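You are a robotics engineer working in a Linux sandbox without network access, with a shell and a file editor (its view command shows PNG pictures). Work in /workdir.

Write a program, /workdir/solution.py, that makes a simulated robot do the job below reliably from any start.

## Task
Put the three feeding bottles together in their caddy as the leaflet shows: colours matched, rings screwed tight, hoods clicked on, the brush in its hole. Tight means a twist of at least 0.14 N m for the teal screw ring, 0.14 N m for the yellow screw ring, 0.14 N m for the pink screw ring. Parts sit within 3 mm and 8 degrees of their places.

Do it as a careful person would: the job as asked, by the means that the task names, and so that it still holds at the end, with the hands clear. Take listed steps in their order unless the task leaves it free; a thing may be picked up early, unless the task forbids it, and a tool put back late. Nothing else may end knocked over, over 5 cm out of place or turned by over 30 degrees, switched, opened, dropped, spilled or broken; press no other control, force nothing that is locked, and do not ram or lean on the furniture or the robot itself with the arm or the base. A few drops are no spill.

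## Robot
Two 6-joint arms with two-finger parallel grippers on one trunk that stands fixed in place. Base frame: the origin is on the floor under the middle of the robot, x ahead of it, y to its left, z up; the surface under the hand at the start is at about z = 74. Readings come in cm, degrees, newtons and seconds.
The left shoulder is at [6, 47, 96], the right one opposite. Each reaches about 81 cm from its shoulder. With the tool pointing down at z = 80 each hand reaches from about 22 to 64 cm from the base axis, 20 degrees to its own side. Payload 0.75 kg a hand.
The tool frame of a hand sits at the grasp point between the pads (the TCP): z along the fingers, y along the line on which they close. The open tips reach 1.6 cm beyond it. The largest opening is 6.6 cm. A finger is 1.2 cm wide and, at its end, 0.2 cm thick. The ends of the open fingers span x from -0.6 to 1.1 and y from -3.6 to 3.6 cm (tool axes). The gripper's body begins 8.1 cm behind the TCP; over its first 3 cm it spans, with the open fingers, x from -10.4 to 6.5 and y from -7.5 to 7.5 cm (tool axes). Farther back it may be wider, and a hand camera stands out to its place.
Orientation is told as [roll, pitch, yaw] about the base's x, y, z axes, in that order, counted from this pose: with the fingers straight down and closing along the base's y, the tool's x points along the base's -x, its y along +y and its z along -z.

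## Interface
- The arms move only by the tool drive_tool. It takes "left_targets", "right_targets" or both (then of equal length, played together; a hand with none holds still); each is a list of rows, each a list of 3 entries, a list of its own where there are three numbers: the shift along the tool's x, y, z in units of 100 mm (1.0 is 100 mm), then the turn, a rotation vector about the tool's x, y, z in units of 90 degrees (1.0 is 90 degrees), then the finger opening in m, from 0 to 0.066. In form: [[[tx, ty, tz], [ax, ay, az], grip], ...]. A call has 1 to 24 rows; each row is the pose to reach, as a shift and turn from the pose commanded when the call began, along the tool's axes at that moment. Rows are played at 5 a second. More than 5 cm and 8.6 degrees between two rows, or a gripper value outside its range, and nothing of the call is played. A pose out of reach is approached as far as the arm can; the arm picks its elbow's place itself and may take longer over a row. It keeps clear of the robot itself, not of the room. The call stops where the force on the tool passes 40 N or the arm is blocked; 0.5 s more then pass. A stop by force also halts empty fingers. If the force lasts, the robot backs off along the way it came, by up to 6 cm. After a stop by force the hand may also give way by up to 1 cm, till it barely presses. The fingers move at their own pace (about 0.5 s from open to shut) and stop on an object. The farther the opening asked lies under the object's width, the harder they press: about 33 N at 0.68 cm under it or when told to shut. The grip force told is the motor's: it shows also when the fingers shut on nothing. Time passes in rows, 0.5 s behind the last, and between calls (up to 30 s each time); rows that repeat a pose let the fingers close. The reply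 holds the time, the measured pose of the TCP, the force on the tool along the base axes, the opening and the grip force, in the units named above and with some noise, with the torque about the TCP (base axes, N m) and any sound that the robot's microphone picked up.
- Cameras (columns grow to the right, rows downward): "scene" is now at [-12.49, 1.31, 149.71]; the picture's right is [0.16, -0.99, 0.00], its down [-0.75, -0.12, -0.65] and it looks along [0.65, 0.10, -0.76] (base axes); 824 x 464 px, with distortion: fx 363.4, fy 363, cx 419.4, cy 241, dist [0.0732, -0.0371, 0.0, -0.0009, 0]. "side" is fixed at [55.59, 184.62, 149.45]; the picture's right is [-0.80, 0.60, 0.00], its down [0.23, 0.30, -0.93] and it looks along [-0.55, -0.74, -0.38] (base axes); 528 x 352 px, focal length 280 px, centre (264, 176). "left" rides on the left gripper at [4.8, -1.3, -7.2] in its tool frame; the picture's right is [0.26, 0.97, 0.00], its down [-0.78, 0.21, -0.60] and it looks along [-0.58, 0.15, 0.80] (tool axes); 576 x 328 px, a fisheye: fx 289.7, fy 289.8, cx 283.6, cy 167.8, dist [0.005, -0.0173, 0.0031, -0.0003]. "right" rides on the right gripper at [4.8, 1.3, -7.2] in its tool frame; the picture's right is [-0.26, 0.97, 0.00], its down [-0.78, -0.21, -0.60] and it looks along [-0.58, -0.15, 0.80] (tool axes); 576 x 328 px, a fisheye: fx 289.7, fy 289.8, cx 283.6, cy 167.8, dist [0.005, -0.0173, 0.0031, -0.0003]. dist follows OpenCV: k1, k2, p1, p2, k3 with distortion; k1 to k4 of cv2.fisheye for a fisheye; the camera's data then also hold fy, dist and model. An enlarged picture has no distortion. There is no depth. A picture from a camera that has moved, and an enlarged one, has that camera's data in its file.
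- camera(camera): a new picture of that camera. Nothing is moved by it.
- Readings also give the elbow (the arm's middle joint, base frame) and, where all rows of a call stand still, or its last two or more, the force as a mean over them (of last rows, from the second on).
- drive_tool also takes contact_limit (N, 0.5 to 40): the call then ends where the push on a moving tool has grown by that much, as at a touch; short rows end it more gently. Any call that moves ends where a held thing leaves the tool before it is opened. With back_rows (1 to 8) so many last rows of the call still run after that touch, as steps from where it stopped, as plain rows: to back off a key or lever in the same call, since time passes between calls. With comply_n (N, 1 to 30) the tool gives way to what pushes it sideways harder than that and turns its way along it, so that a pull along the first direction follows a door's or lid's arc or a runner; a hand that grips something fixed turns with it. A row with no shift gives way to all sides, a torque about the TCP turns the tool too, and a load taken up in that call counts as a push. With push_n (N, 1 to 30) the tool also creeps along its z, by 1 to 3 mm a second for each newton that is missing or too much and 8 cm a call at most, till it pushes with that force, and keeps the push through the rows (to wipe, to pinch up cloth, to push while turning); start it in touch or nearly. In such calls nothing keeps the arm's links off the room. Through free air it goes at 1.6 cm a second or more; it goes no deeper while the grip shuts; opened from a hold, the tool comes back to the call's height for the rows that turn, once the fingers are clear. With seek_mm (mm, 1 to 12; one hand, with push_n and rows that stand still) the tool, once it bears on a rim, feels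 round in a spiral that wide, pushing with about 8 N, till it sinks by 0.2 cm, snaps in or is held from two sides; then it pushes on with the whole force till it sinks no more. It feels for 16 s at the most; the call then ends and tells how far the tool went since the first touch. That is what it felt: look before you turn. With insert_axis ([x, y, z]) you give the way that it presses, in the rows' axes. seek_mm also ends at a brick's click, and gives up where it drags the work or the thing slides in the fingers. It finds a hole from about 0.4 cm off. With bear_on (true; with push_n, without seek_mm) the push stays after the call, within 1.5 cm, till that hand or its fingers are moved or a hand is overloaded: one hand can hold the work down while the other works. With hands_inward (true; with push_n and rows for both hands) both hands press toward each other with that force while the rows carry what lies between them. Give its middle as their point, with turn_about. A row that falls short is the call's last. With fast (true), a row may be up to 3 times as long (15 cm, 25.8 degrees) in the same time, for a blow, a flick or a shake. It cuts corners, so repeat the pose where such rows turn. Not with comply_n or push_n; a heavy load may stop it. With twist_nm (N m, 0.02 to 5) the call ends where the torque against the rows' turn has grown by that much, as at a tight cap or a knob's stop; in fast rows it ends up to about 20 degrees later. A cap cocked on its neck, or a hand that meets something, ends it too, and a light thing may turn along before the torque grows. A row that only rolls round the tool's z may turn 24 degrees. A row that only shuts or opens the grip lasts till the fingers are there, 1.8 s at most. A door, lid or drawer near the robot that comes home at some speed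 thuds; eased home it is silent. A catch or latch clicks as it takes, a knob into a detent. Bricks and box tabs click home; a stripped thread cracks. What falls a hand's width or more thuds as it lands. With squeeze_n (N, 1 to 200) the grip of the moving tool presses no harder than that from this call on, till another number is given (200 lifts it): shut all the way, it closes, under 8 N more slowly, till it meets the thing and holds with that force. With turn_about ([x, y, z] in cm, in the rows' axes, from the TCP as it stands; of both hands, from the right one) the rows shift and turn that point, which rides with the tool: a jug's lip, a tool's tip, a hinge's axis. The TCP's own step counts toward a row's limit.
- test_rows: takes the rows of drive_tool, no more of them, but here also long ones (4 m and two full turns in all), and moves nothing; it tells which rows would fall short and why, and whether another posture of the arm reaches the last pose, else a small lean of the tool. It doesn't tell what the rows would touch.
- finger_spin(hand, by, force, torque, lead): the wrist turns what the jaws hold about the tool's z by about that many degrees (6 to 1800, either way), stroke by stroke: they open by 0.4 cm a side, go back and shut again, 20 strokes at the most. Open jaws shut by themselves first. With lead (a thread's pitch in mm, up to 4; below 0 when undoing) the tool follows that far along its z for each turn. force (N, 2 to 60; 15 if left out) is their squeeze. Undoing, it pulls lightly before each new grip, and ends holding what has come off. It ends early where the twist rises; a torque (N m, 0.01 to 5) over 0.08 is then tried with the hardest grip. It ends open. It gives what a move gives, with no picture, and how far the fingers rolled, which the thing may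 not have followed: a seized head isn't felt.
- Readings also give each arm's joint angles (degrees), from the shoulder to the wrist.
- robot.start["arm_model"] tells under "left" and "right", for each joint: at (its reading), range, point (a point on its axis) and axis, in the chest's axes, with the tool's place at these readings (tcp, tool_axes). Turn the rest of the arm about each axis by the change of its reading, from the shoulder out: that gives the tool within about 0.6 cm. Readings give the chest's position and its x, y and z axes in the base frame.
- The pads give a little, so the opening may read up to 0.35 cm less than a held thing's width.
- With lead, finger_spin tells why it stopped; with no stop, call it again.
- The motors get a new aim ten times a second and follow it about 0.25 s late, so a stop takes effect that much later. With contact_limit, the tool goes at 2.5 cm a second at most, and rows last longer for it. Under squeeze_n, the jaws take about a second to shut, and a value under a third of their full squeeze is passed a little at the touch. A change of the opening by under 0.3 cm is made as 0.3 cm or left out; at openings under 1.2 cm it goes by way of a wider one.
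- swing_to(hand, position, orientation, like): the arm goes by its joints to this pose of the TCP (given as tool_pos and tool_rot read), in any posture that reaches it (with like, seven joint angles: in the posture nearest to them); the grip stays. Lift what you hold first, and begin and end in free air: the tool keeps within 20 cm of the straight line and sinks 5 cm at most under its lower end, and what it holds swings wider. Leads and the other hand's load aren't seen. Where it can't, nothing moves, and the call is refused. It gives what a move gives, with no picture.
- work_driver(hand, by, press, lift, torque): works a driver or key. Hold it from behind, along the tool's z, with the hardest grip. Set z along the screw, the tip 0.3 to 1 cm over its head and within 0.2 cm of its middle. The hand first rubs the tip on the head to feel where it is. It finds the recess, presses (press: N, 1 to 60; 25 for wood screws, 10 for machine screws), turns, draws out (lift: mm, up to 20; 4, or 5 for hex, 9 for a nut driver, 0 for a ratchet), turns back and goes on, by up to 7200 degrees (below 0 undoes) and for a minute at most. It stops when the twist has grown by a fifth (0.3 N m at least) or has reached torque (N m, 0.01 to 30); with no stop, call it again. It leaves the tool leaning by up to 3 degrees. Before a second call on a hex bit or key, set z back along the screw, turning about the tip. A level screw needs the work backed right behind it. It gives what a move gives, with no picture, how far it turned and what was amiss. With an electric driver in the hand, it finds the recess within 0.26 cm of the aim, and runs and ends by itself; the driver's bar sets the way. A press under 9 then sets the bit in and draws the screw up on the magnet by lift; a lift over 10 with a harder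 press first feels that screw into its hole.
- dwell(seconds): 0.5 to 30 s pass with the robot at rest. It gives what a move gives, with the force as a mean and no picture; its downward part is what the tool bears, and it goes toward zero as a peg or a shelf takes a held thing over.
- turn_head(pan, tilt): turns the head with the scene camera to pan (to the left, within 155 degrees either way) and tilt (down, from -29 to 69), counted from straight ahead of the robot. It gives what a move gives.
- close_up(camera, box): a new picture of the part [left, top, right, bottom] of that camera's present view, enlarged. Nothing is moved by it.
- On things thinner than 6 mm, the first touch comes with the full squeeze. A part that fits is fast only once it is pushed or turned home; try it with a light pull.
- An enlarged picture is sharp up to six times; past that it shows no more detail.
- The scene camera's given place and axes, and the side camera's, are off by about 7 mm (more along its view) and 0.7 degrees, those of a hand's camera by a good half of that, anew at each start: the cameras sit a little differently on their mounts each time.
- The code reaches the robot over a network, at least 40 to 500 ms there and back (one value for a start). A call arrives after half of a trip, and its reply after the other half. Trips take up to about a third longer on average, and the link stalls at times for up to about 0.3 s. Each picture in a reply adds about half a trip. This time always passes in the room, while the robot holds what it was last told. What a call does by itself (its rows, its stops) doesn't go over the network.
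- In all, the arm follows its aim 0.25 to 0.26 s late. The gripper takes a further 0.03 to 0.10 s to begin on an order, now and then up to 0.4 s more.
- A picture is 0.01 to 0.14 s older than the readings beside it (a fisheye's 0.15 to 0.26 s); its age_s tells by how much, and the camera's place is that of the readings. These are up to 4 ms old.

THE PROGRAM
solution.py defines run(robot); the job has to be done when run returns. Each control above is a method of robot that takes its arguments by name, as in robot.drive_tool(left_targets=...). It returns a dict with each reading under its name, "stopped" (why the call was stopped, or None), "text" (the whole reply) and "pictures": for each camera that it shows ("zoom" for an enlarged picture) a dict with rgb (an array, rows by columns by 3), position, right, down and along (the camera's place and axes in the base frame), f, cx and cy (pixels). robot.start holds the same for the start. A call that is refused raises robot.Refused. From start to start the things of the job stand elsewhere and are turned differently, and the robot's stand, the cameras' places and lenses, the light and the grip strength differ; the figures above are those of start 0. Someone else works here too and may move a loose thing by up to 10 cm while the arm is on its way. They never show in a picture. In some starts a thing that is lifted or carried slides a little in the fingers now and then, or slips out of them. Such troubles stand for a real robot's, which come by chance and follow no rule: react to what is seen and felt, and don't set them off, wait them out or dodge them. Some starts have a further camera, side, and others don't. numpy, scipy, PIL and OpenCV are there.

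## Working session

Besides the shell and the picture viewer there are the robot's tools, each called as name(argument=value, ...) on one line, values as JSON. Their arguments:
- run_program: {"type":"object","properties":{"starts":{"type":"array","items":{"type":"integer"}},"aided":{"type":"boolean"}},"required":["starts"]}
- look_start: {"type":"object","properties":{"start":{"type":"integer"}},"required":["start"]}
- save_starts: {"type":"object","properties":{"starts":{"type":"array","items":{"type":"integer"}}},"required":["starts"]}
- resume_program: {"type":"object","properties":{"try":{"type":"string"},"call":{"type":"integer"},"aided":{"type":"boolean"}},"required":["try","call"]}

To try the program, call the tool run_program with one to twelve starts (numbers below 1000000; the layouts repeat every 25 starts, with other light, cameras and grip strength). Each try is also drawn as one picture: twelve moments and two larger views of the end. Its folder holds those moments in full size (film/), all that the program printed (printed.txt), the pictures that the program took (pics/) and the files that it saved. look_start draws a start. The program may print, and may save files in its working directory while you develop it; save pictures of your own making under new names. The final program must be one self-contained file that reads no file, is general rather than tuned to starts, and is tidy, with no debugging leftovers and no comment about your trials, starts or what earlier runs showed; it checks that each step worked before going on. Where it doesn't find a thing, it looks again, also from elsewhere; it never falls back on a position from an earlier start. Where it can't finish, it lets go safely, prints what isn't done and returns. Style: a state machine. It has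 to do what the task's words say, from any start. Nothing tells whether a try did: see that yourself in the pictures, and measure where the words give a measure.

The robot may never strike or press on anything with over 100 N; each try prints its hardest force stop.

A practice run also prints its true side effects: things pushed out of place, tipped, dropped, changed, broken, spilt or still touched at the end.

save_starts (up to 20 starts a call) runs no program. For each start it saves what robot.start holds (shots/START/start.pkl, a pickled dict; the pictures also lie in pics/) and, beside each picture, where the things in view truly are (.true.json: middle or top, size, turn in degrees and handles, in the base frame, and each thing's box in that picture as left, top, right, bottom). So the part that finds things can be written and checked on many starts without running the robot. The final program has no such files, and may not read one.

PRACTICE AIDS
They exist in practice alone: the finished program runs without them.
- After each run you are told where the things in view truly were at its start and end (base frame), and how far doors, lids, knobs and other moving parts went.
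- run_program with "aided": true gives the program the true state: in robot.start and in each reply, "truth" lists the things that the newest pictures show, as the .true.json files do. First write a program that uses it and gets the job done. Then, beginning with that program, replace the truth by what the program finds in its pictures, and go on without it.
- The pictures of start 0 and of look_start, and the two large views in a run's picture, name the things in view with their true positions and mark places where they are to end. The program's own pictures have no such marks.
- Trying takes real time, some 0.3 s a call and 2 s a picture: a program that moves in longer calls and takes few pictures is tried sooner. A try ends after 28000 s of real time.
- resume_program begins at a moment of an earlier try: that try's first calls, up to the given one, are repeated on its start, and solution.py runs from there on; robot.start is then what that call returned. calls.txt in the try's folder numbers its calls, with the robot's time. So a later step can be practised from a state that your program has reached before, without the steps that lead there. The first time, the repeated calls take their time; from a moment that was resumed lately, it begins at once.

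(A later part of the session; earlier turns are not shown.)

```bash
cd /workdir; wc -l src/*.py; cat src/g_job.py
```

```text
   127 src/a_geom.py
   215 src/b_arm.py
   346 src/c_view.py
   238 src/d_parts.py
   353 src/e_scene.py
   265 src/f_plan.py
   643 src/g_job.py
    23 src/x_base.py
    23 src/x_body.py
    20 src/x_brush.py
    82 src/x_dev.py
    72 src/x_gather.py
    20 src/x_noise.py
     2 src/x_par.py
    24 src/x_screw.py
    13 src/x_teat.py
    50 src/x_wob.py
  2516 total


# ---------------------------------------------------------------- the job

WORK_TOP = 74.0
CADDY_TOP = WORK_TOP - MAT_LOW[2]
# For each kind of part: the height of its seat over the caddy's top; how far over the seat it is clear of
# everything, first meets its guide, is aimed at last and may be left; the squeeze that it is held with.
Fitting = collections.namedtuple("Fitting", "height rise entry aim play squeeze")
FITTINGS = {"bottle": Fitting(-2.3, 4.5, 2.3, -0.2, 0.7, 25), "vent": Fitting(2.3, 7.5, 0.9, 0.0, 0.6, 14),
            "teat": Fitting(8.8, 3.3, 1.1, 0.0, 0.6, 200), "ring": Fitting(7.95, 6.0, 1.2, -0.3, 0.4, 20),
            "hood": Fitting(9.45, 5.0, 0.8, -0.3, 0.35, 200), "brush": Fitting(-2.3, 4.5, 2.3, -0.2, 0.7, 200)}
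# Offsets (along the camera's view, across it) at which a part that does not go in is tried again.
PECKS = [(0.05, 0), (0.15, 0.12), (0.15, -0.12), (-0.08, 0.12), (-0.08, -0.12), (0.05, 0), (0.3, 0), (0.05, 0.28),
         (0.05, -0.28), (-0.24, 0)]
TEAT_PINCH = 0.24
THREAD_PITCH, THREAD_TURNS = 0.3, 2
TIGHT, TWIST_MARGIN = 0.14, 0.03  # N m
MOST_SETBACKS, MOST_SURVEYS = 30, 8


def in_short_order(arm, tools):
    """Numbers of the tool poses, each time going on to the nearest."""
    q, at, left, order = arm.joints_for(tools)[0], arm.q, list(range(len(tools))), []
    while left:
        order.append(left.pop(int(np.argmin(norm(q[left] - at)))))
        at = q[order[-1]]
    return order


def levelled(caddy):
    """A measured pose of the caddy, stood level on the mat."""
    return pose(about(2, math.degrees(math.atan2(caddy[1, 0], caddy[0, 0]))), [*caddy[:2, 3], CADDY_TOP])


class Job:
    """The state machine. Each state is a method that gives the next state; a setback leads to recover."""

    def __init__(self, robot):
        self.robot = robot
        self.arms = [Arm(robot, name) for name in HANDS]
        self.scene = Scene(pose(position=[53, 0, CADDY_TOP]))
        self.planner = Planner(self.scene, self.arms)
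        self.sightings = []
        self.colours = None
        self.stage = "bottle"
        self.surveys = self.setbacks = self.idle = 0
        self.shunned = collections.defaultdict(list)
        self.part = self.arm = self.hold = self.origin = self.place = self.hole = None
        self.held = None
        self.setting_aside = self.reviewed = False
        self.views = []

    # -- moving

    def travel(self, arm, goal):
        for other in self.arms:
            if other is not arm:
                self.park(other)
        self.go(arm, goal)

    def bulk(self, arm):
        """Balls that fill a hand and what it holds, and the parts that these stand for."""
        balls = hand_balls(arm, max(arm.gap, arm.opening))
        if arm is not self.arm or self.held is None:
            return balls, []
        load = apply(self.held, SKINS[self.part.kind][::3])
        return np.vstack([balls, np.c_[load, np.full(len(load), 0.3)]]), [self.part]

    def go(self, arm, goal):
        path, at = [], arm.q
        for corner in self.planner.route(arm, goal, *self.bulk(arm)):
            path += list(arm.joint_path(at, corner))
            at = corner
        self.drive(arm, path)

    def drive(self, arm, path, **options):
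        stopped = arm.follow(path, **options)
        if stopped:
            if "left the tool" in stopped:
                self.drop()
            raise Setback(f"the {arm.name} arm was stopped: {stopped}")

    def park(self, arm):
        rest = pose(pointing(0, 0), [28, 47 * arm.side, 112])
        if arm.aim is None:
            arm.swing(rest)
        elif gap_between(arm.tool, rest)[0] > 5:
            self.go(arm, rest)

    def slide(self, goal, pace=1.0):
        """Move the working hand along a straight line."""
        self.drive(self.arm, self.arm.line(goal, pace))

    def drop(self):
        """The hand no longer holds the part; it was last known where the hand now is."""
        if self.held is not None:
            self.part.pose, self.held, self.setting_aside = self.arm.tool @ self.held, None, False

    def let_go(self):
        """Open the working hand and draw it back along its fingers, or else upward."""
        arm = self.arm
        self.drop()
        arm.grip(self.planner.widest(arm, arm.tool, self.part, min(max(self.hold.opening, arm.gap + 1), FULL_OPENING)),
                 squeeze_n=200)
        goals = [backed(arm.tool, STANDOFF), shifted(backed(arm.tool, 3), 4 * UP), shifted(arm.tool, 4 * UP)]
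        for goal in goals:
            if arm.ease(goal) > -0.3:
                return self.slide(goal)

    def line_up(self, goal):
        """Come down to a pose, and again if the hand lands beside it; gives the offset to aim at from there on."""
        arm, offset = self.arm, np.zeros(3)
        for _ in range(3):
            start = shifted(goal, offset + 1.8 * UP)
            self.drive(arm, [*arm.line(start), *arm.line(shifted(goal, offset), 0.4, start)])
            miss = (goal - arm.tool)[:3, 3]
            note("line up", miss, -miss[2], gap_between(goal, arm.tool)[1])  # dev
            offset[2] = np.clip(offset[2] + miss[2], -0.8, 0.5)
            if norm(miss[:2]) < 0.08:
                break
            offset[:2] += 0.8 * miss[:2]
        return offset

    def peck(self, tool, fitting):
        """Lower the held part on to its guide and, if it enters, home; false where it is held up."""
        arm, height = self.arm, fitting.entry + 0.4
        aimed = shifted(tool, self.line_up(shifted(tool, height * UP)))
        for goal, play in [(fitting.entry - 0.8, 0.4)] * (fitting.entry > 1) + [(fitting.aim, fitting.play)]:
            self.drive(arm, arm.line(shifted(aimed, goal * UP), 0.3, shifted(aimed, height * UP)))
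            height, lag = goal, arm.tool[2, 3] - tool[2, 3] - max(goal, 0)
            note(f"peck {goal:.1f} miss 0 lag {lag:.2f}", arm.tool[:3, 3] - tool[:3, 3], arm.reply[arm.name + "_contact_force"])  # dev
            if lag > play:
                return False
        return True

    def push(self, most):
        """Press straight down, harder and harder, till something snaps home."""
        arm, q = self.arm, self.arm.q
        for force in np.arange(6, most + 1, 4):
            self.drive(arm, [q] * 2, press=force)
            note("push", force, arm.tool[:3, 3] - arm.tool_at(q)[:3, 3], arm.reply[arm.name + "_contact_force"], arm.heard)  # dev
            if "snap" in arm.heard:
                break
        self.drive(arm, [q] * 7, press=np.linspace(force, 0, 7))
        return "snap" in arm.heard

    def stroke(self, tools, force, limit=None):
        """Grip the ring, turn it while pressing its bottle into the caddy, and go back.

        Gives how far it went and the twist at the end; that is infinite where it has grown by the limit."""
        arm, path = self.arm, self.arm.joints_for(tools)[0]
        arm.settle(tools[0], 0.1, 3)
        if abs(arm.grip(0, squeeze_n=200) - self.hold.width) > 0.5:
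            raise Setback(f"the fingers missed the {self.part}")
        self.drive(arm, [path[0]] * 4, press=np.linspace(force / 4, force, 4))
        stopped = arm.follow(path[1:], press=force, **({"twist_nm": limit} if limit else {}))
        steps, twist = int(np.argmin(norm(path - arm.q))), arm.reply[arm.name + "_torque"][2]
        note("stroke", force, "turned", self.part.turned, "T", twist, "from", 0, "steps", steps, stopped, "F", arm.reply[arm.name + "_contact_force"], "off", arm.tool[:3, 3] - tools[steps][:3, 3], arm.heard)  # dev
        if not stopped:
            self.drive(arm, [path[-1]] * 3, press=np.linspace(0.7 * force, 1, 3))
        elif "twist" not in stopped and "torque" not in stopped:
            raise Setback(f"the {arm.name} arm was stopped: {stopped}")
        arm.grip(self.hold.opening)
        self.drive(arm, path[steps::-1])
        return steps * STROKE_STEP, np.inf if stopped else twist

    # -- looking

    def look(self, arm, points, margin=6):
        arm.note(self.robot.dwell(seconds=0.5))
        return photograph(arm, points, margin)

    def sight(self, arm, margin=12):
        """Look at the caddy and calibrate on it; false if it was not found."""
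        view = self.look(arm, apply(self.scene.caddy, CADDY_CORNERS), margin)
        found = sight_caddy(view, CADDY_TOP)
        if found is None:
            return False
        camera, info, self.colours = found
        if not any(other.arm is arm for other, _, _ in self.sightings):
            arm.white = white_of(view, camera)
        caddy = self.scene.caddy if self.sightings else view.camera @ inverse(camera)
        self.sightings.append((view, camera, info))
        self.scene.anchor(calibrate(self.arms, self.sightings, levelled(caddy))[0])
        return True

    def learn(self, arm, count=13):
        """Calibrate an arm on the caddy, from postures that differ as much as they can."""
        tools = self.planner.viewpoints(arm, self.scene.spot(-1, -2, 0), (28, 33, 40), hand_balls(arm, arm.gap),
                                        (-135, -90, -45, 0, 45, 90, 135, 180))[0]
        tools = tools[angle(tools[:, :3, 2], -UP) < 55]
        q = arm.joints_for(tools)[0] / [15, 12, 25, 35, 25, 90]
        chosen = [int(np.argmin(norm(q - q.mean(0))))]
        while len(chosen) < count:
            chosen.append(int(np.argmax(norm(q[:, None] - q[chosen]).min(1))))
        for k in in_short_order(arm, tools[chosen]):
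            self.travel(arm, tools[chosen[k]])
            self.sight(arm)

    def side_view(self, tool):
        """A tool pose that shows the part clearly, from another side than the hand at that pose does."""
        arm, part = self.arm, self.part
        tools, eyes = self.planner.viewpoints(arm, part.middle, (19, 25), hand_balls(arm, arm.gap),
                                              (self.hold.roll - 30, self.hold.roll + 30))
        if not len(tools):
            return None
        apart = angle(eyes - part.middle, (tool @ arm.camera_mount())[:3, 3] - part.middle)
        cost = abs(apart - 50) / 10 + norm(arm.joints_for(tools)[0] - arm.joints_for(tool)[0]) / 50
        order = np.argsort(cost)[:25]
        points = ball(part.middle, 1.5)
        cost = [cost[k] + 6 * self.scene.hidden(eyes[k], unit(points - eyes[k]), norm(points - eyes[k]) - 1.5,
                                                [part, "mat"]).mean() for k in order]
        return tools[order[np.argmin(cost)]]

    def follow_part(self):
        """Sharpen the part's pose with one more view; it may turn out to lie the other way round."""
        part, scene = self.part, self.scene
        self.views.append(self.look(self.arm, ball(part.middle, PAINTED[part.kind].radius + 2.5)))
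        masks = [scene.unexplained(view, part.paint, [part]) for view in self.views]
        place = part.pose
        for _ in range(4):
            last, (place, share) = place, refined(part.kind, place, self.views, masks, (1, 1, 0.3, 6, 6, 6))
            if angle(place[:3, 2], last[:3, 2]) < 4:
                break
        if len(self.views) == 1 and (part.kind in ("ring", "hood") or part.kind == "brush" and place[2, 2] < 0.7):
            other, rival = refined(part.kind, turned_over(part.kind, part.pose), self.views, masks, (1, 1, 0.3, 6, 6, 6))
            note("other way up", f"{rival:.2f} against {share:.2f}")  # dev
            place = other if rival > share + 0.15 else place
        cover, sight = scene.agreement(part.kind, place, self.views[-1:], masks[-1:], [part])
        note("follow", part, place[:3, 3], place[:3, 2], f"moved {middle_of(part.kind, place) - part.middle} share {share:.2f} cover {cover:.2f} sight {sight:.2f}")  # dev
        if cover < 0.64 and sight > 0.15:
            raise Setback(f"the {part} is not where it was")
        part.pose = place

    def look_in_hand(self):
        """Measure how the part sits between the fingers; gives how far it has moved in them."""
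        arm, part = self.arm, self.part
        part.pose = arm.tool @ self.held
        view = self.look(arm, ball(part.middle, PAINTED[part.kind].radius + 1))
        place, share = self.scene.in_hand(part, view)
        held = inverse(view.tool) @ place
        note("in hand", held[:3, 3], held[:3, 2], f"moved {held[:3, 3] - self.held[:3, 3]} {angle(held[:3, 2], self.held[:3, 2]):.1f} share {share:.2f} gap {arm.gap}")  # dev
        if share < 0.2 or arm.gap < 0.25:
            self.drop()
            raise Setback(f"the {part} is not in the hand")
        if share < 0.4:
            raise Setback(f"the {part} sits askew in the hand")
        line = np.outer([0, 2], BODIES[part.kind].centre)
        moved = norm(apply(held, line) - apply(self.held, line)).max()
        self.held, self.hold = held, copy.copy(self.hold)
        self.hold.tool = inverse(held)
        return moved

    def caddy_view(self, tool, target, shunned):
        """A tool pose much like one that shows much of the caddy round a target, and the edges that it shows."""
        arm, part, scene = self.arm, self.part, self.scene
        edges = apply(scene.caddy, CADDY_EDGES)
        near = norm(edges - target) < 13
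        balls, without = self.bulk(arm)
        tools = self.planner.lookouts(arm, tool, balls, target, without)
        cost = norm(arm.joints_for(tools)[0] - arm.joints_for(tool)[0]) / 150
        cost += np.maximum(tool[2, 3] - tools[:, 2, 3], 0) / 40
        for other in shunned:
            cost += norm(tools[:, :3, 3] - other[:3, 3]) < 6

        def shown(at, points):
            if self.held is not None:
                part.pose = at @ self.held
            return scene.in_sight(arm, at, arm.gap, points)

        order = np.argsort(cost)[:40]
        if not len(order):
            return tool, np.zeros(len(edges), bool)
        best = tools[min(order, key=lambda k: cost[k] - shown(tools[k], edges[near][::3]).mean())]
        return best, near & shown(best, edges)

    def check_caddy(self, tool, target):
        """See where the caddy stands now, with the working arm in nearly the posture that it will work in.

        Where the held part hides the caddy from there, its place at the last review stands."""
        arm, scene, tried = self.arm, self.scene, []
        for _ in range(2):
            lookout, shown = self.caddy_view(tool, target, tried)
            if shown.sum() < 55:
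                return None
            tried.append(lookout)
            self.travel(arm, lookout)
            view = self.look(arm, np.vstack([apply(scene.caddy, CADDY_EDGES[shown]), ball(target, 1)]), 14)
            fit = camera_by_caddy(view, inverse(scene.caddy) @ view.camera, shown, max(0.4 * shown.sum(), 35),
< truncated lines 309-361 >
...  if arm.ease(tool) > 0:
                    self.travel(arm, tool)
                    if self.sight(arm, 60):
                        break
            else:
                return self.finish
            self.learn(arm)
        return self.survey

    def survey(self):
        """Look over the whole work place, every part of it from two sides."""
        if self.surveys == MOST_SURVEYS:
            return self.finish
        self.surveys += 1
        views = []
        for arm in self.arms[::-1]:
            targets = [self.scene.spot(x, y * arm.side - 2) for x in (-13, 11) for y in (9, 9, 32, 32)]
            tools = np.array([self.planner.overview(arm, target, 44, (-1) ** k * (28 + 17 * self.surveys))
                              for k, target in enumerate(targets)])
            for k in in_short_order(arm, tools):
                self.travel(arm, tools[k])
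                views.append(self.look(arm, ball(targets[k], 21)))
        self.scene.boxes.pop("unseen", None)
        self.scene.find_leaflet(views)
        self.scene.observe(views)
        lost = any(part.pose is None for part in self.scene.parts)
        note("lost", [str(part) for part in self.scene.parts if part.pose is None])  # dev
        return self.survey if lost and self.surveys == 1 else self.choose

    def choose(self):
        """Take the next part in the leaflet's order, and plan its first move."""
        scene, planner = self.scene, self.planner
        todo = [part for part in scene.parts if not part.done]
        stage = todo[0].kind if todo else None
        if stage != self.stage:
            self.stage = stage
            return self.review
        if not todo or self.setbacks > MOST_SETBACKS:
            return self.finish
        due = [part for part in todo if part.kind == stage and part.pose is not None]
        for part in due:
            if part.seated:
                self.part = part
                return self.screw if stage == "ring" else self.press
        if stage == "bottle":
            seats = [self.seat("bottle", hole) for hole in range(3)]
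            behind = [part for part in todo if part.pose is not None and scene.local(part.middle)[0] > 0]
            walled = [part for part in behind if planner.walled_in(part, seats)]
            due = [part for part in walled if part not in due] + sorted(due, key=lambda part: part not in walled)
        for part in due:
            hole = self.hole_for(part)
            seat = self.seat(part.kind, hole)
            move = planner.first_move(part, seat, FITTINGS[part.kind].rise, self.shunned[part], part.kind != stage)
            if move:
                self.part, (self.arm, self.hold, self.place) = part, move
                self.hole, self.idle = hole if self.place is seat else None, 0
                note("move", part, self.arm.name, self.hold.slant, self.hold.roll, self.hold.width, "hole", self.hole, self.place[:3, 3])  # dev
                return self.inspect
        self.idle += 1
        if due and self.idle == 1:
            self.part = due[0]
            return self.search
        return self.survey if self.idle < 4 else self.finish

    def inspect(self):
        """Look at the part from the side, and then from where the fingers will come."""
        arm, part, planned = self.arm, self.part, self.part.pose
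        self.views = []
        tool = self.planner.grasp(arm, self.hold, part, part.pose)
        aside = self.side_view(backed(tool, STANDOFF))
        if aside is not None:
            self.travel(arm, aside)
            self.follow_part()
            if angle(part.pose[:3, 2], planned[:3, 2]) > 45:
                return self.choose
        tool = self.planner.grasp(arm, self.hold, part, part.pose, near=tool)
        arm.opening = self.planner.widest(arm, tool, part, self.hold.opening)
        self.travel(arm, backed(tool, STANDOFF))
        self.follow_part()
        return self.take

    def take(self):
        """Bring the fingers round the part, shut them and lift.

        They come to a vent's cap too narrow to catch on its flange, and pinch a soft teat only a little."""
        arm, part, hold = self.arm, self.part, self.hold
        self.slide(backed(self.planner.grasp(arm, hold, part, part.pose, near=arm.tool), 3.2))
        self.follow_part()
        self.shunned[part].append((arm, hold))
        tool, self.origin = self.planner.grasp(arm, hold, part, part.pose, near=arm.tool), part.pose
        if hold.width == VENT_CAP:
            arm.grip(hold.opening)
        arm.settle(backed(tool, 3.0), 0.12, 2)
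        self.slide(tool, 0.6)
        miss = arm.settle(tool, 0.12, 2)
        gap = arm.grip(hold.width - TEAT_PINCH if part.kind == "teat" else 0, squeeze_n=FITTINGS[part.kind].squeeze)
        note(f"gripped {gap} of {hold.width} miss {miss:.2f}", arm.tool[:3, 3] - tool[:3, 3])  # dev
        if not 0.25 < gap < 2 * BODIES[part.kind].width + 0.5:
            raise Setback(f"the fingers missed the {part}")
        held = inverse(arm.tool) @ part.pose
        self.held = pose(aligning(held[:3, 2], held[:3, 2] * [1, 0, 1]) @ held[:3, :3], held[:3, 3] * [1, 0, 1])
        self.slide(shifted(arm.tool, LIFT * UP))
        self.look_in_hand()
        self.shunned[part].pop()
        return self.carry

    def carry(self):
        """Bring the part over its place, and again if it has slid in the fingers meanwhile."""
        arm, part, rise, near = self.arm, self.part, LIFT, None
        if self.hole is not None:
            rise = FITTINGS[part.kind].rise
            near = shifted(self.planner.grasp(arm, self.hold, part, self.place, rise), rise * UP)
            self.check_caddy(near, np.r_[self.place[:2, 3], CADDY_TOP])
            self.place = self.seat(part.kind, self.hole)
        for _ in range(3):
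            near = shifted(self.planner.grasp(arm, self.hold, part, self.place, rise, near), rise * UP)
            self.travel(arm, near)
            if self.look_in_hand() < 0.5:
                break
        return self.set_down if self.hole is None else self.insert

    def set_down(self):
        """Put the part down in the open and let go."""
        self.slide(shifted(self.planner.grasp(self.arm, self.hold, self.part, self.place, 0, self.arm.tool), -0.1 * UP), 0.5)
        self.let_go()
        self.views = []
        self.follow_part()
        return self.choose

    def insert(self):
        """Lower the part into its seat; where it does not enter, lift it, look again and try a little aside."""
        arm, part, fitting = self.arm, self.part, FITTINGS[self.part.kind]
        arm.heard = ""
        for along, across in PECKS:
            tool = self.planner.grasp(arm, self.hold, part, self.place, 0, near=arm.tool)
            ahead = unit((self.place[:3, 3] - (tool @ arm.camera_mount())[:3, 3]) * [1, 1, 0])
            if self.peck(shifted(tool, along * ahead + across * np.cross(UP, ahead)), fitting):
                part.fast = part.kind == "hood" and self.push(26)
                return self.release
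            self.slide(shifted(tool, (fitting.entry + 3) * UP), 0.7)
            self.look_in_hand()
        raise Setback(f"the {part} does not go into its place")

    def release(self):
        """Let go, and check that the part sits where it should."""
        part, hole, self.hole = self.part, self.hole, None
        self.let_go()
        part.pose, self.views = self.place, []
        for aside in (False, True):
            if aside:
                tool = self.side_view(self.arm.tool)
                if tool is None:
                    break
                self.travel(self.arm, tool)
            self.views.append(self.look(self.arm, ball(part.middle, PAINTED[part.kind].radius + 2.5)))
            if self.in_place(part, self.views) or part.fast:
                part.seated, part.hole, part.turned, part.pushes = True, hole, 0, 0
                self.reviewed = False
                return self.choose
        raise Setback(f"the {part} does not sit in its place")

    def screw(self):
        """Turn the ring, stroke by stroke, till it has run down and has borne the full twist twice over."""
        ring, whole = self.part, 360 * THREAD_TURNS

        def seated():
            return shifted(self.seat("ring", ring.hole), -THREAD_PITCH * min(ring.turned, whole) / 360 * UP)

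        ring.pose = seated()
        arm, self.hold, tools = self.planner.stroke(ring)
        self.arm, arm.opening, tools = arm, self.hold.opening, inverse(ring.pose) @ tools
        note("screw", arm.name, self.hold.slant, self.hold.roll, len(tools))  # dev
        self.check_caddy(backed(ring.pose @ tools[0], STANDOFF), np.r_[ring.pose[:2, 3], CADDY_TOP])
        self.travel(arm, backed(ring.pose @ tools[0], STANDOFF))
        self.slide(ring.pose @ tools[0])
        loose, twists = [], [0.0, 0.0]
        while ring.turned < whole - 30 or min(twists[-2:]) < 0.7 * TIGHT or np.mean(twists[-2:]) < TIGHT:
            if len(loose + twists) > 26 or len(twists) > 12:
                ring.turned = min(ring.turned, whole)
                raise Setback(f"the {ring} does not come tight")
            reach = ring.pose @ tools[:max(int((whole + 30 - ring.turned) / STROKE_STEP), 6) + 1]
            if ring.turned + STROKE_STEP * len(tools) < whole - 100:
                turned, twist = self.stroke(reach, 11)
                loose.append(twist)
            else:
                turned, twist = self.stroke(reach, 21 if ring.turned < whole + 130 else 26, TIGHT + TWIST_MARGIN)
                twists.append(min(twist - np.median(loose or [0.08]), 2 * TIGHT))
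            ring.turned += max(turned, 15)
            ring.pose = seated()
        self.let_go()
        note("screwed", np.round(twists[2:], 2))  # dev
        if self.in_place(ring, [self.look(arm, ball(ring.middle, 5))], 1.4) is False:
            self.stage = None
            raise Setback(f"the {ring} does not sit straight")
        ring.fast = True
        return self.choose

    def press(self):
        """Click a hood on that has not clicked under the grip: push on its top with the shut fingers."""
        hood = self.part
        self.arm, self.hold = self.planner.best_hold(hood, PUSHING_HOLDS)
        tool = self.planner.grasp(self.arm, self.hold, hood, hood.pose)
        self.arm.heard = ""
        self.arm.grip(0, squeeze_n=200)
        self.travel(self.arm, shifted(tool, LIFT * UP))
        self.slide(shifted(tool, 0.5 * UP))
        self.arm.settle(shifted(tool, 0.4 * UP), 0.15, 3)
        self.slide(shifted(tool, -0.2 * UP), 0.3)
        snapped = self.push(34)
        self.slide(shifted(tool, LIFT * UP))
        note("pressed", snapped)  # dev
        hood.fast, hood.pushes = snapped, hood.pushes + 1
        if not snapped and hood.pushes > 1:
            hood.seated = False
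            raise Setback(f"the {hood} does not click on")
        return self.choose

    def review(self):
        """Look at the caddy from both sides: where it stands, and whether all that was put in still sits."""
        scene, views, caddies = self.scene, [], []
        for arm in sorted(self.arms, key=lambda arm: arm is not self.arm):
            self.travel(arm, self.planner.overview(arm, scene.spot(-1, -2, 5), 33, 0, 1.0))
            views.append(self.look(arm, apply(scene.caddy, np.vstack([CADDY_CORNERS, DOTS + [4, 0, 15]])), 12))
            found = sight_caddy(views[-1], CADDY_TOP)
            if found:
                caddies.append(levelled(views[-1].camera @ inverse(found[0])))
        note("caddy", [(inverse(scene.caddy) @ caddy)[[0, 1, 1], [3, 3, 0]] * [1, 1, 57] for caddy in caddies])  # dev
        self.reviewed = bool(caddies)
        if caddies:
            scene.move_caddy(levelled(np.mean(caddies, 0)))
        for part in [part for hole in range(3) for part in self.uppermost(hole)] + scene.parts[-1:]:
            if part.seated and self.in_place(part, views, 1.4) is False and not part.fast:
                part.seated, self.part = False, part
                return self.search
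        return self.choose

    def recover(self):
        """After a setback: put aside what is still held, else see whether it fell into its seat, else look round."""
        if self.setbacks > MOST_SETBACKS + 3 or self.colours is None:
            return self.finish
        if self.arm is None:
            return self.survey
        self.arm.note(self.robot.dwell(seconds=1.0))
        if self.held is not None and not self.setting_aside:
            return self.set_aside
        if self.over_seat():
            return self.release
        self.let_go()
        return self.search

    def set_aside(self):
        """Put the held part down in the open, to take it afresh."""
        arm, part = self.arm, self.part
        self.setting_aside, part.pose = True, arm.tool @ self.held
        if self.over_seat():
            self.slide(shifted(arm.tool, max(self.place[2, 3] + FITTINGS[part.kind].rise - part.pose[2, 3], 0) * UP))
        self.place, self.hole = self.planner.resting_place(arm, self.hold, part, self.origin), None
        self.travel(arm, shifted(self.planner.grasp(arm, self.hold, part, self.place), LIFT * UP))
        return self.set_down

    def search(self):
        """Look round the place where the part was last known, from two sides."""
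        scene, part = self.scene, self.part
        if part.seated or part.pose is None:
            return self.review
        spot = np.r_[part.middle[:2], scene.mat + 2]
        arm = min(self.arms, key=lambda arm: norm(spot - arm.shoulder) - 10 * (arm is self.arm))
        scene.boxes["unseen"] = (pose(position=spot), np.array([-13, -13, -3]), np.array([13, 13, 10]))
        views = []
        for swing in (-40, 40):
            self.travel(arm, self.planner.overview(arm, spot, 38, swing))
            views.append(self.look(arm, ball(spot, 18)))
        del scene.boxes["unseen"]
        seen = scene.observe(views, part)
        note("search", part, part in seen, part.pose is not None and part.middle, "lost", [str(part) for part in self.scene.parts if part.pose is None])  # dev
        if part not in seen:
            part.pose = None
        self.stage = None if norm(scene.local(spot)[:1]) < 12 else self.stage
        return self.choose if part in seen else self.survey

    def finish(self):
        """Clear the hands and tell what is not done."""
        for arm in self.arms:
            with contextlib.suppress(Setback, self.robot.Refused):
                self.park(arm)
        left = [str(part) for part in self.scene.parts if not part.done]
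        print("Not done: " + ", ".join(left) if left else "The three bottles and the brush are in the caddy.")

    def run(self):
        state = self.begin
        while state:
            try:
                state = state()
            except (Setback, self.robot.Refused) as setback:
                print(f"Setback: {setback}")
                self.setbacks += 1
                state = self.recover


def run(robot):
    Job(robot).run()
```

```bash
cd /workdir; sed -n 305,365p src/g_job.py
```

```text
        off = middle_of(part.kind, place) - part.middle
        across = max(norm(np.cross(off, unit(part.middle - view.eye))) for view in views)
        note("in place?", part, off, f"across {across:.2f} tilt {angle(place[:3, 2], UP):.1f} share {share:.2f} cover {cover:.2f} sight {sight:.2f}")  # dev
        straight = across < 0.38 * slack and angle(place[:3, 2], UP) < 6 * slack
        return None if sight < 0.2 else bool(straight and cover > 0.5 and share > 0.27 / slack ** 2)

    # -- seats

    def seat(self, kind, hole):
        along = BRUSH_HOLE_Y if kind == "brush" else DOTS[hole, 1]
        return self.scene.caddy @ pose(position=[0, along, FITTINGS[kind].height])

    def hole_for(self, part):
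        """The hole of a part's colour, or else the nearest one that lacks such a part."""
        if part.paint in COLOURS:
            return self.colours.index(part.paint)
        taken = [other.hole for other in self.scene.parts if other.kind == part.kind and other.seated]
        return min(set(range(3)) - set(taken), key=lambda hole: abs(DOTS[hole, 1] - self.scene.local(part.middle)[1]))

    def over_seat(self):
        """Whether the part in work was last known straight over the seat that it is meant for."""
        return self.hole is not None and self.part.pose is not None and norm((self.part.pose - self.place)[:2, 3]) < 3

    def uppermost(self, hole):
        return [part for part in self.scene.parts if part.seated and part.hole == hole and part.kind != "brush"][-1:]

    # -- states

    def begin(self):
        for arm in self.arms:
            self.park(arm)
        return self.find_caddy

    def find_caddy(self):
        """Find the caddy with each hand's camera, and calibrate that arm on it."""
        for arm in self.arms:
            for distance, azimuth, tilt in itertools.product((42, 36, 48), (40, 25, 55), (25, 15)):
                tool = looking_at(arm, self.scene.caddy[:3, 3], distance, -azimuth * arm.side, tilt, 30 * arm.side)
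                if arm.ease(tool) > 0:
                    self.travel(arm, tool)
                    if self.sight(arm, 60):
                        break
            else:
                return self.finish
            self.learn(arm)
        return self.survey

    def survey(self):
        """Look over the whole work place, every part of it from two sides."""
        if self.surveys == MOST_SURVEYS:
            return self.finish
        self.surveys += 1
        views = []
        for arm in self.arms[::-1]:
            targets = [self.scene.spot(x, y * arm.side - 2) for x in (-13, 11) for y in (9, 9, 32, 32)]
            tools = np.array([self.planner.overview(arm, target, 44, (-1) ** k * (28 + 17 * self.surveys))
                              for k, target in enumerate(targets)])
            for k in in_short_order(arm, tools):
                self.travel(arm, tools[k])
                views.append(self.look(arm, ball(targets[k], 21)))
        self.scene.boxes.pop("unseen", None)
```

```bash
cd /workdir; cat src/e_scene.py
```

```text
# ---------------------------------------------------------------- the scene

# The caddy stands on a mat that carries three pegs and the brush's stand (in the caddy's first axes).
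MAT_LOW, MAT_HIGH = np.array([-22.2, -38.3, -4.0]), np.array([10.9, 33.6, -3.0])
PEG = Shape([(0, 0), (1.05, 0), (1.05, 5.5), (0, 5.5)])
BRUSH_STAND = Shape([(0.65, 0), (1.2, 0), (1.2, 2), (0.65, 2)])
POSTS = [(PEG, (-16.0, 20.25)), (PEG, (-5.5, 20.25)), (PEG, (5.0, 20.25)), (BRUSH_STAND, (-15.0, -14.8))]
# The leaflet leans back; its axes start at the middle one of the three discs printed on it.
DISC_LEVEL, DISC_RADIUS, DISC_PITCH, LEAFLET_LEAN = 1.15, 1.6, 5.1, 29
LEAFLET_LOW, LEAFLET_HIGH = np.array([0, -12.4, -5.8]), np.array([12, 29.8, 25.0])
# The plate that carries the arms, with the margin that the robot keeps from it (in the base frame).
ROBOT_PLATE = np.array([[-25, -64, 70], [17.8, 64, 83.8]])
# Room that is kept out of until it has been seen.
UNSEEN = np.array([[-35, -70, -4], [40, 70, 9.5]])
LEAFLET_UNSEEN = np.array([[16, -40, -4], [40, 40, 22]])
# Swings and slides in the fingers from which a held part is looked for.
SLIPS = [(0, 0), (14, 0), (-14, 0), (0, 0.7), (0, -0.7), (30, 0), (-30, 0)]


class Part:
    def __init__(self, kind, paint):
        self.kind, self.paint = kind, paint
        self.pose = None
        self.seated = False
        self.hole = None
        self.fast = False
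        self.turned = self.pushes = 0

    def __str__(self):
        return f"{self.paint} {self.kind}"

    @property
    def middle(self):
        return middle_of(self.kind, self.pose)

    @property
    def done(self):
        return self.seated and (self.fast or self.kind not in ("ring", "hood"))


class Scene:
    """What is known of the work place: the fixtures and where each part is."""

    def __init__(self, caddy):
        self.parts = [Part(kind, paint) for kind, paints in PAINTS.items() for paint in paints]
        self.boxes = {"unseen": (caddy, *UNSEEN), "leaflet": (caddy, *LEAFLET_UNSEEN)}
        self.anchor(caddy)

    def anchor(self, caddy):
        """Put the fixtures where this pose of the caddy has them."""
        self.caddy = self.frame = caddy
        self.table, self.mat = caddy[2, 3] + MAT_LOW[2], caddy[2, 3] + MAT_HIGH[2]
        self.boxes.update(caddy=(caddy, CADDY_LOW, CADDY_HIGH), mat=(caddy, MAT_LOW, MAT_HIGH),
                          robot=(pose(), *ROBOT_PLATE))
        self.posts = [(shape, caddy @ pose(position=[*place, MAT_HIGH[2]])) for shape, place in POSTS]

    def move_caddy(self, caddy):
        """The caddy has slid to this pose, with all that sits in it."""
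        for part in self.parts:
            if part.seated:
                part.pose = caddy @ inverse(self.caddy) @ part.pose
        self.caddy = caddy
        self.boxes["caddy"] = (caddy, CADDY_LOW, CADDY_HIGH)

    def local(self, point):
        return (point - self.frame[:3, 3]) @ self.frame[:3, :3]

    def spot(self, x, y, z=MAT_HIGH[2]):
        return self.frame[:3, 3] + self.frame[:3, :3] @ [x, y, z]

    def floor_at(self, point):
        local = self.local(point)[:2]
        return self.mat if np.all((local > MAT_LOW[:2]) & (local < MAT_HIGH[:2])) else self.table

    def find_leaflet(self, views):
        rows = [row_of_dots(view, self.caddy[2, 3] + DISC_LEVEL, DISC_RADIUS, DISC_PITCH) for view in views]
        rows = [row[0] for row in rows if row and 10 < self.local(row[0][:3, 3])[0] < 29]
        if rows:
            row = np.median(rows, 0)
            axes = about(2, math.degrees(math.atan2(row[1, 0], row[0, 0]))) @ about(1, LEAFLET_LEAN)
            self.boxes["leaflet"] = (pose(axes, row[:3, 3]), LEAFLET_LOW, LEAFLET_HIGH)

    # -- room

    def height(self, points):
        """The distance of points from the table and the mat."""
        return self.clearance(points, ["caddy", "leaflet", "unseen", "robot", PEG, BRUSH_STAND, *self.parts])

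    def solids(self, without=()):
        return ([post for post in self.posts if post[0] not in without]
                + [(BODIES[part.kind], part.pose) for part in self.parts
                   if part.pose is not None and part not in without])

    def clearance(self, points, without=(), cap=6.0):
        """The distance of points from everything known, up to a cap."""
        flat = points.reshape(-1, 3)
        least = np.minimum(flat[:, 2] - self.table, cap) if "table" not in without else np.full(len(flat), cap)
        for name, (place, low, high) in self.boxes.items():
            if name not in without:
                beyond = abs(apply(inverse(place), flat) - (low + high) / 2) - (high - low) / 2
                near = np.maximum(np.maximum(beyond[:, 0], beyond[:, 1]), beyond[:, 2]) < cap
                beyond = beyond[near]
                least[near] = np.minimum(least[near], norm(np.maximum(beyond, 0)) + np.minimum(beyond.max(1), 0))
        x, y, z = flat.T.copy()
        for shape, place in self.solids(without):
            centre, reach = apply(place, shape.centre[None])[0], shape.radius + cap
            near = np.flatnonzero(z < centre[2] + reach)
            near = near[(x[near] - centre[0]) ** 2 + (y[near] - centre[1]) ** 2 < reach ** 2]
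            if len(near):
                least[near] = np.minimum(least[near], shape.distance(apply(inverse(place), flat[near])))
        return least.reshape(points.shape[:-1])

    def hidden(self, eye, rays, depths, without=()):
        """Which rays meet something known before their depth."""
        blocked = np.zeros(len(rays), bool)
        for shape, place in self.solids(without):
            miss, depth = passing(shape, place, eye, rays, 0.1)
            blocked |= (miss < 0.1) & (depth < depths)
        for name, (place, low, high) in self.boxes.items():
            way = rays @ place[:3, :3] + 1e-9
            crossings = (np.array([low, high])[:, None] - apply(inverse(place), eye[None])) / way
            enters, leaves = crossings.min(0).max(1), crossings.max(0).min(1)
            blocked |= (enters < leaves) & (enters > 0) & (enters < depths) & (name not in without)
        return blocked

    def in_sight(self, arm, tool, gap, points, without=()):
        """Which points the hand's camera shows from a tool pose."""
        eye = (tool @ arm.camera_mount())[:3, 3]
        return (in_picture(arm, tool, gap, points)
                & ~self.hidden(eye, unit(points - eye), norm(points - eye) - 0.4, without))

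    def unrest(self, kind, place):
        """How far a part at this pose floats over everything or sinks into something."""
        skin = apply(place, SKINS[kind])
        hollow = ["caddy"] * (kind in ("bottle", "brush")) + [part for part in self.parts if part.seated]
        return max(self.clearance(skin).min(), -self.clearance(skin, hollow).min(), 0)

    # -- measuring a part by its edges

    def traced(self, part, place, view, scale):
        """The points of a placed part's contour that a view shows, their normals, their misses and their merits."""
        back = np.linalg.inv(place)
        points, normals, outermost = contour(part.kind, apply(back, view.eye[None])[0])
        points, normals = apply(place, points), unit(normals @ back[:3, :3])
        shown = view.inside(view.pixels(points), 8) & self.in_sight(view.arm, view.tool, view.gap, points, [part])
        if shown.sum() < 10:
            return np.zeros((0, 3)), np.zeros((0, 3)), np.zeros(0), np.zeros(0)
        points, normals = points[shown], normals[shown]
        return points, normals, *edges_near(view, part.paint, points, normals, outermost[shown], scale)

    def tracked(self, part, start, views, spread, axes=np.eye(3), squash=np.eye(4)):
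        """A part's pose fitted to the edges near a start, and the share of its contour that fits.

        spread tells how far it may lie from the start, in the given axes."""
        middle = pose(position=PAINTED[part.kind].centre)
        first = at = start @ middle
        basis = np.kron(np.eye(2), axes)
        stiffness = basis @ np.diag(np.array(spread, float) ** -2) @ basis.T
        for scale in (0.3, 0.2, 0.12, 0.08, 0.05, 0.035, 0.025, 0.025):
            found = [self.traced(part, squash @ at @ inverse(middle), view, scale) for view in views]
            points, normals, miss, merit = map(np.concatenate, zip(*found))
            if not len(points):
                return start, 0.0
            slope = np.c_[normals, np.radians(np.cross(points - at[:3, 3], normals))]
            drift, step = np.r_[at[:3, 3] - first[:3, 3], turn_of(at[:3, :3] @ first[:3, :3].T)], np.zeros(6)
            for _ in range(3):
                fit = 1 / (1 + ((miss - slope @ step) / scale) ** 2)
                weight = 60 / len(miss) * merit * (fit / scale) ** 2
                step = np.linalg.solve(slope.T @ (weight[:, None] * slope) + stiffness,
                                       slope.T @ (weight * miss) - stiffness @ drift)
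            at = nudged(at, step)
        return at @ inverse(middle), np.mean(merit * fit)

    def in_hand(self, part, view):
        """The pose of a part that may have slid or swung between the fingers, and the share that fits.

        A picture hardly tells how the slim brush leans toward the camera; it keeps its lean unless it has moved."""
        shape, tool, held = PAINTED[part.kind], view.tool, inverse(view.tool) @ part.pose
        pinched = view.gap / TEAT_WIDTH if part.kind == "teat" and 2 < view.gap < TEAT_WIDTH else 1
        squash = tool @ np.diag([1, pinched, 1, 1]) @ inverse(tool)
        eyes, rays = edge_rays([view], [self.unexplained(view, part.paint, [part])], part.middle,
                               shape.radius + 2, 300)
        if len(rays) < 30:
            return part.pose, 0.0
        eyes, rays, best = apply(inverse(tool), eyes), rays @ tool[:3, :3], (part.pose, 0.0)
        for (swing, slide), by_colour in itertools.product(SLIPS, (False, True)):
            start = pose(about(1, swing), [0, 0, slide]) @ held
            if by_colour:
                start = fit_shape(shape, start, eyes, rays, (0.8, 0.5, 0.3, 0.2, 0.12, 0.08), (1, 0.15, 1, 2, 12, 2))[0]
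            place, share = self.tracked(part, tool @ start, [view], (0.5, 0.2, 0.5, 3, 8, 3), tool[:3, :3], squash)
            if share > best[1] + 0.02:
                best = place, share
            if by_colour and best[1] > 0.7:
                break
        if part.kind == "brush":
            foot = best[0][:3, 3]
            sight = unit(foot - view.eye)
            shift = np.cross(sight, np.cross(foot - part.pose[:3, 3], sight))
            if norm(shift) < 0.5:
                return shifted(part.pose, shift), best[1]
        return best

    # -- finding the parts

    def agreement(self, kind, place, views, masks, without=()):
        """How well a placed part covers its colour (0 to 1), and how many views' worth of it is in sight."""
        shape, centre = PAINTED[kind], middle_of(kind, place)
        spots = np.stack(np.meshgrid(*[np.linspace(-1, 1, 30) * (shape.radius + 0.6)] * 2, [0]), -1).reshape(-1, 3)
        hits = total = sight = 0.0
        for view, mask in zip(views, masks):
            points = centre + spots @ frame_on(centre - view.eye).T
            if not view.inside(view.pixels(points)).any():
                continue
            miss, depth = passing(shape, place, view.eye, unit(points - view.eye))
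            points, miss, depth = points[miss < 0.5], miss[miss < 0.5], depth[miss < 0.5]
            pixels, within = view.pixels(points), miss < 0
            painted = view.shows(mask, pixels)
            plain = view.shows(view.readable if kind == "ring" else ~view.blind, pixels)
            if (plain & within).any():
                plain &= (painted & within) | ~self.hidden(view.eye, unit(points - view.eye), depth, without)
                hits += np.sum(painted & within) / within.sum()
                total += np.sum(plain & (within | painted)) / within.sum()
                sight += np.sum(plain & within) / within.sum()
        return hits / max(total, 0.05), sight

    def unexplained(self, view, paint, without=()):
        """The pixels of a colour that no known part accounts for."""
        mask = view.masks[paint]
        pixels = np.argwhere(mask[1::3, 1::3])
        taken = np.zeros(mask[1::3, 1::3].shape, np.uint8)
        for part in self.parts:
            if part.paint == paint and part.pose is not None and part not in without and len(pixels):
                shape = SOLID_BOTTLE if part.kind == "bottle" else BODIES[part.kind]
                rays = view.rays(3 * pixels[:, ::-1] + 1)
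                under = passing(shape, part.pose, view.eye, rays, 0.2)[0] < 0.15
                for upper in without if part.seated else ():
                    under &= passing(BODIES[upper.kind], upper.pose, view.eye, rays)[0] > 0.5
                taken[tuple(pixels[under].T)] = 1
        taken = cv2.dilate(cv2.resize(taken, mask.shape[::-1], interpolation=cv2.INTER_NEAREST), np.ones((5, 5)))
        return mask & (taken == 0)

    def patches(self, views, masks):
        """The thickest points of coloured patches over the work place, thickest first: (view number, pixel)."""
        found = []
        for number, (view, mask) in enumerate(zip(views, masks)):
            whole = filled(mask).astype(np.uint8)
            thickness = cv2.distanceTransform(whole, cv2.DIST_L2, 3)
            count, labels, stats, _ = cv2.connectedComponentsWithStats(whole)
            for label in np.flatnonzero(stats[1:, 4] > 60) + 1:
                pixel = np.unravel_index(np.argmax(thickness * (labels == label)), mask.shape)
                place = view.on_level(pixel[::-1], self.table + 3)
                scale, local = norm(place - view.eye) / view.lens["f"], self.local(place)
                if (stats[label, 4] * scale ** 2 > 2.4 and thickness[pixel] * scale > 0.3
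                        and MAT_LOW[0] - 7 < local[0] < 38 and abs(local[1]) < 66):
                    found.append((-thickness[pixel] * scale, number, pixel[::-1]))
        return [(number, np.array(pixel, float)) for _, number, pixel in sorted(found)]

    def guesses(self, kinds, view, mask, pixel):
        """Placed parts whose outline fits the patch at a pixel of one view: (kind, pose)."""
        floor = self.floor_at(view.on_level(pixel, self.table + 2.5))
        eyes, rays = edge_rays([view], [mask], view.on_level(pixel, floor + 2), 4 + 3 * ("vent" in kinds), 100)
        fits = {}
        for kind in kinds if len(rays) > 15 else ():
            shape = PAINTED[kind]
            for tilt in RESTS[kind]:
                for azimuth in range(0, 360, 45) if tilt % 180 else [0]:
                    start = resting(kind, [0, 0, floor], tilt, azimuth)
                    thick = apply(start, np.array([[0, 0, 6.2 if kind == "vent" else shape.centre[2]]]))[0]
                    if kind == "bottle":
                        thick -= shape.width * unit(np.cross(start[:3, 2], np.cross(view.rays(pixel), start[:3, 2])))
                    start = shifted(start, view.on_level(pixel, thick[2]) - thick)
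                    place, share = fit_shape(shape, start, eyes, rays, (1.2, 0.8, 0.5, 0.3, 0.2, 0.12),
                                             (3, 3, 0.25, 6, 6, 30))
                    fits.setdefault((kind, tilt), []).append((share, kind, place))
        fits = [max(same, key=lambda fit: fit[0]) for same in fits.values()]
        best = max([fit[0] for fit in fits], default=0)
        return [fit[1:] for fit in fits if fit[0] > max(0.25, 0.7 * best)]

    def judged(self, kind, place, views, masks, **options):
        """A pose fitted to all the views, and its merit; None where it does not hold up."""
        place, share = refined(kind, place, views, masks, **options)
        turned = right_way_round(kind, place, views)
        if turned is not place:
            place, share = refined(kind, turned, views, masks, **options)
        cover, sight = self.agreement(kind, place, views, masks)
        unrest = self.unrest(kind, place)
        if cover < 0.64 or sight < 0.5 or unrest > 0.85:
            return None
        doubt = 0.04 / sight + 0.2 * max(unrest - 0.3, 0)
        return cover + 0.3 * share - doubt + 0.04 * (place[2, 2] > 0.85), kind, place

    def candidates(self, paint, views, former):
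        """Placed parts that would explain the patches of a colour, best first: (merit, kind, pose)."""
        masks = [self.unexplained(view, paint) for view in views]
        kinds = [kind for kind in PAINTS if paint in PAINTS[kind]]
        found = [self.judged(kind, place, views, masks, spread=(1, 1, 0.3, 6, 6, 6)) for kind, place in former]
        tried = []
        for number, pixel in self.patches(views, masks):
            view = views[number]
            spot, ray = view.on_level(pixel, self.table + 3), view.rays(pixel)
            settled = any(fit and fit[0] > 1.05 and norm(np.cross(middle_of(*fit[1:]) - view.eye, ray)) < 3.2
                          for fit in found[len(former):])
            if not settled and sum(norm(spot - old) < 2.5 for old in tried) < 3:
                tried.append(spot)
                found += [self.judged(kind, place, views, masks, spread=(3, 3, 0.6, 10, 10, 10))
                          for kind, place in self.guesses(kinds, view, masks[number], pixel)]
        return sorted(filter(None, found), key=lambda fit: -fit[0])

    def search(self, paint, views, former, out_of_sight):
        """Give the patches of a colour to the parts that are lost or out of sight; gives the parts found."""
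        free = [part for part in self.parts if part.paint == paint and (part.pose is None or part in out_of_sight)]
        known = [(part.kind, former[part]) for part in free if part in former]
        found, spots = [], []
        for merit, kind, place in self.candidates(paint, views, known) if free else ():
            spot = middle_of(kind, place)

            def remoteness(part):
                if part in former:
                    return norm(middle_of(kind, former[part]) - spot)
                return 15 if part.pose is None else 20 + norm(part.middle - spot)

            if all(norm(spot - other) > 3.2 for other in spots):
                spots.append(spot)
                owners = [part for part in free if part.kind == kind and part not in found
                          and (part.pose is None or merit > 0.95)]
                if owners:
                    found.append(min(owners, key=remoteness))
                    found[-1].pose = place
        return found

    def observe(self, views, target=None):
        """Bring the loose parts up to date with these views; gives those that were seen."""
        seen, out_of_sight, former = [], [], {}
        for part in self.parts:
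            if part.pose is not None and not part.seated:
                masks = [self.unexplained(view, part.paint, [part]) for view in views]
                cover, sight = self.agreement(part.kind, part.pose, views, masks, [part])
                if sight < 0.5:
                    out_of_sight.append(part)
                elif cover > 0.62 and part is not target:
                    seen.append(part)
                else:
                    former[part] = part.pose
        for part in former:
            part.pose = None
        paints = dict.fromkeys(part.paint for part in self.parts)
        while paints:
            found = [part for paint in paints for part in self.search(paint, views, former, out_of_sight)]
            seen, out_of_sight = seen + found, [part for part in out_of_sight if part not in found]
            paints = dict.fromkeys(part.paint for part in self.parts if part.pose is None and found)
        return seen
```

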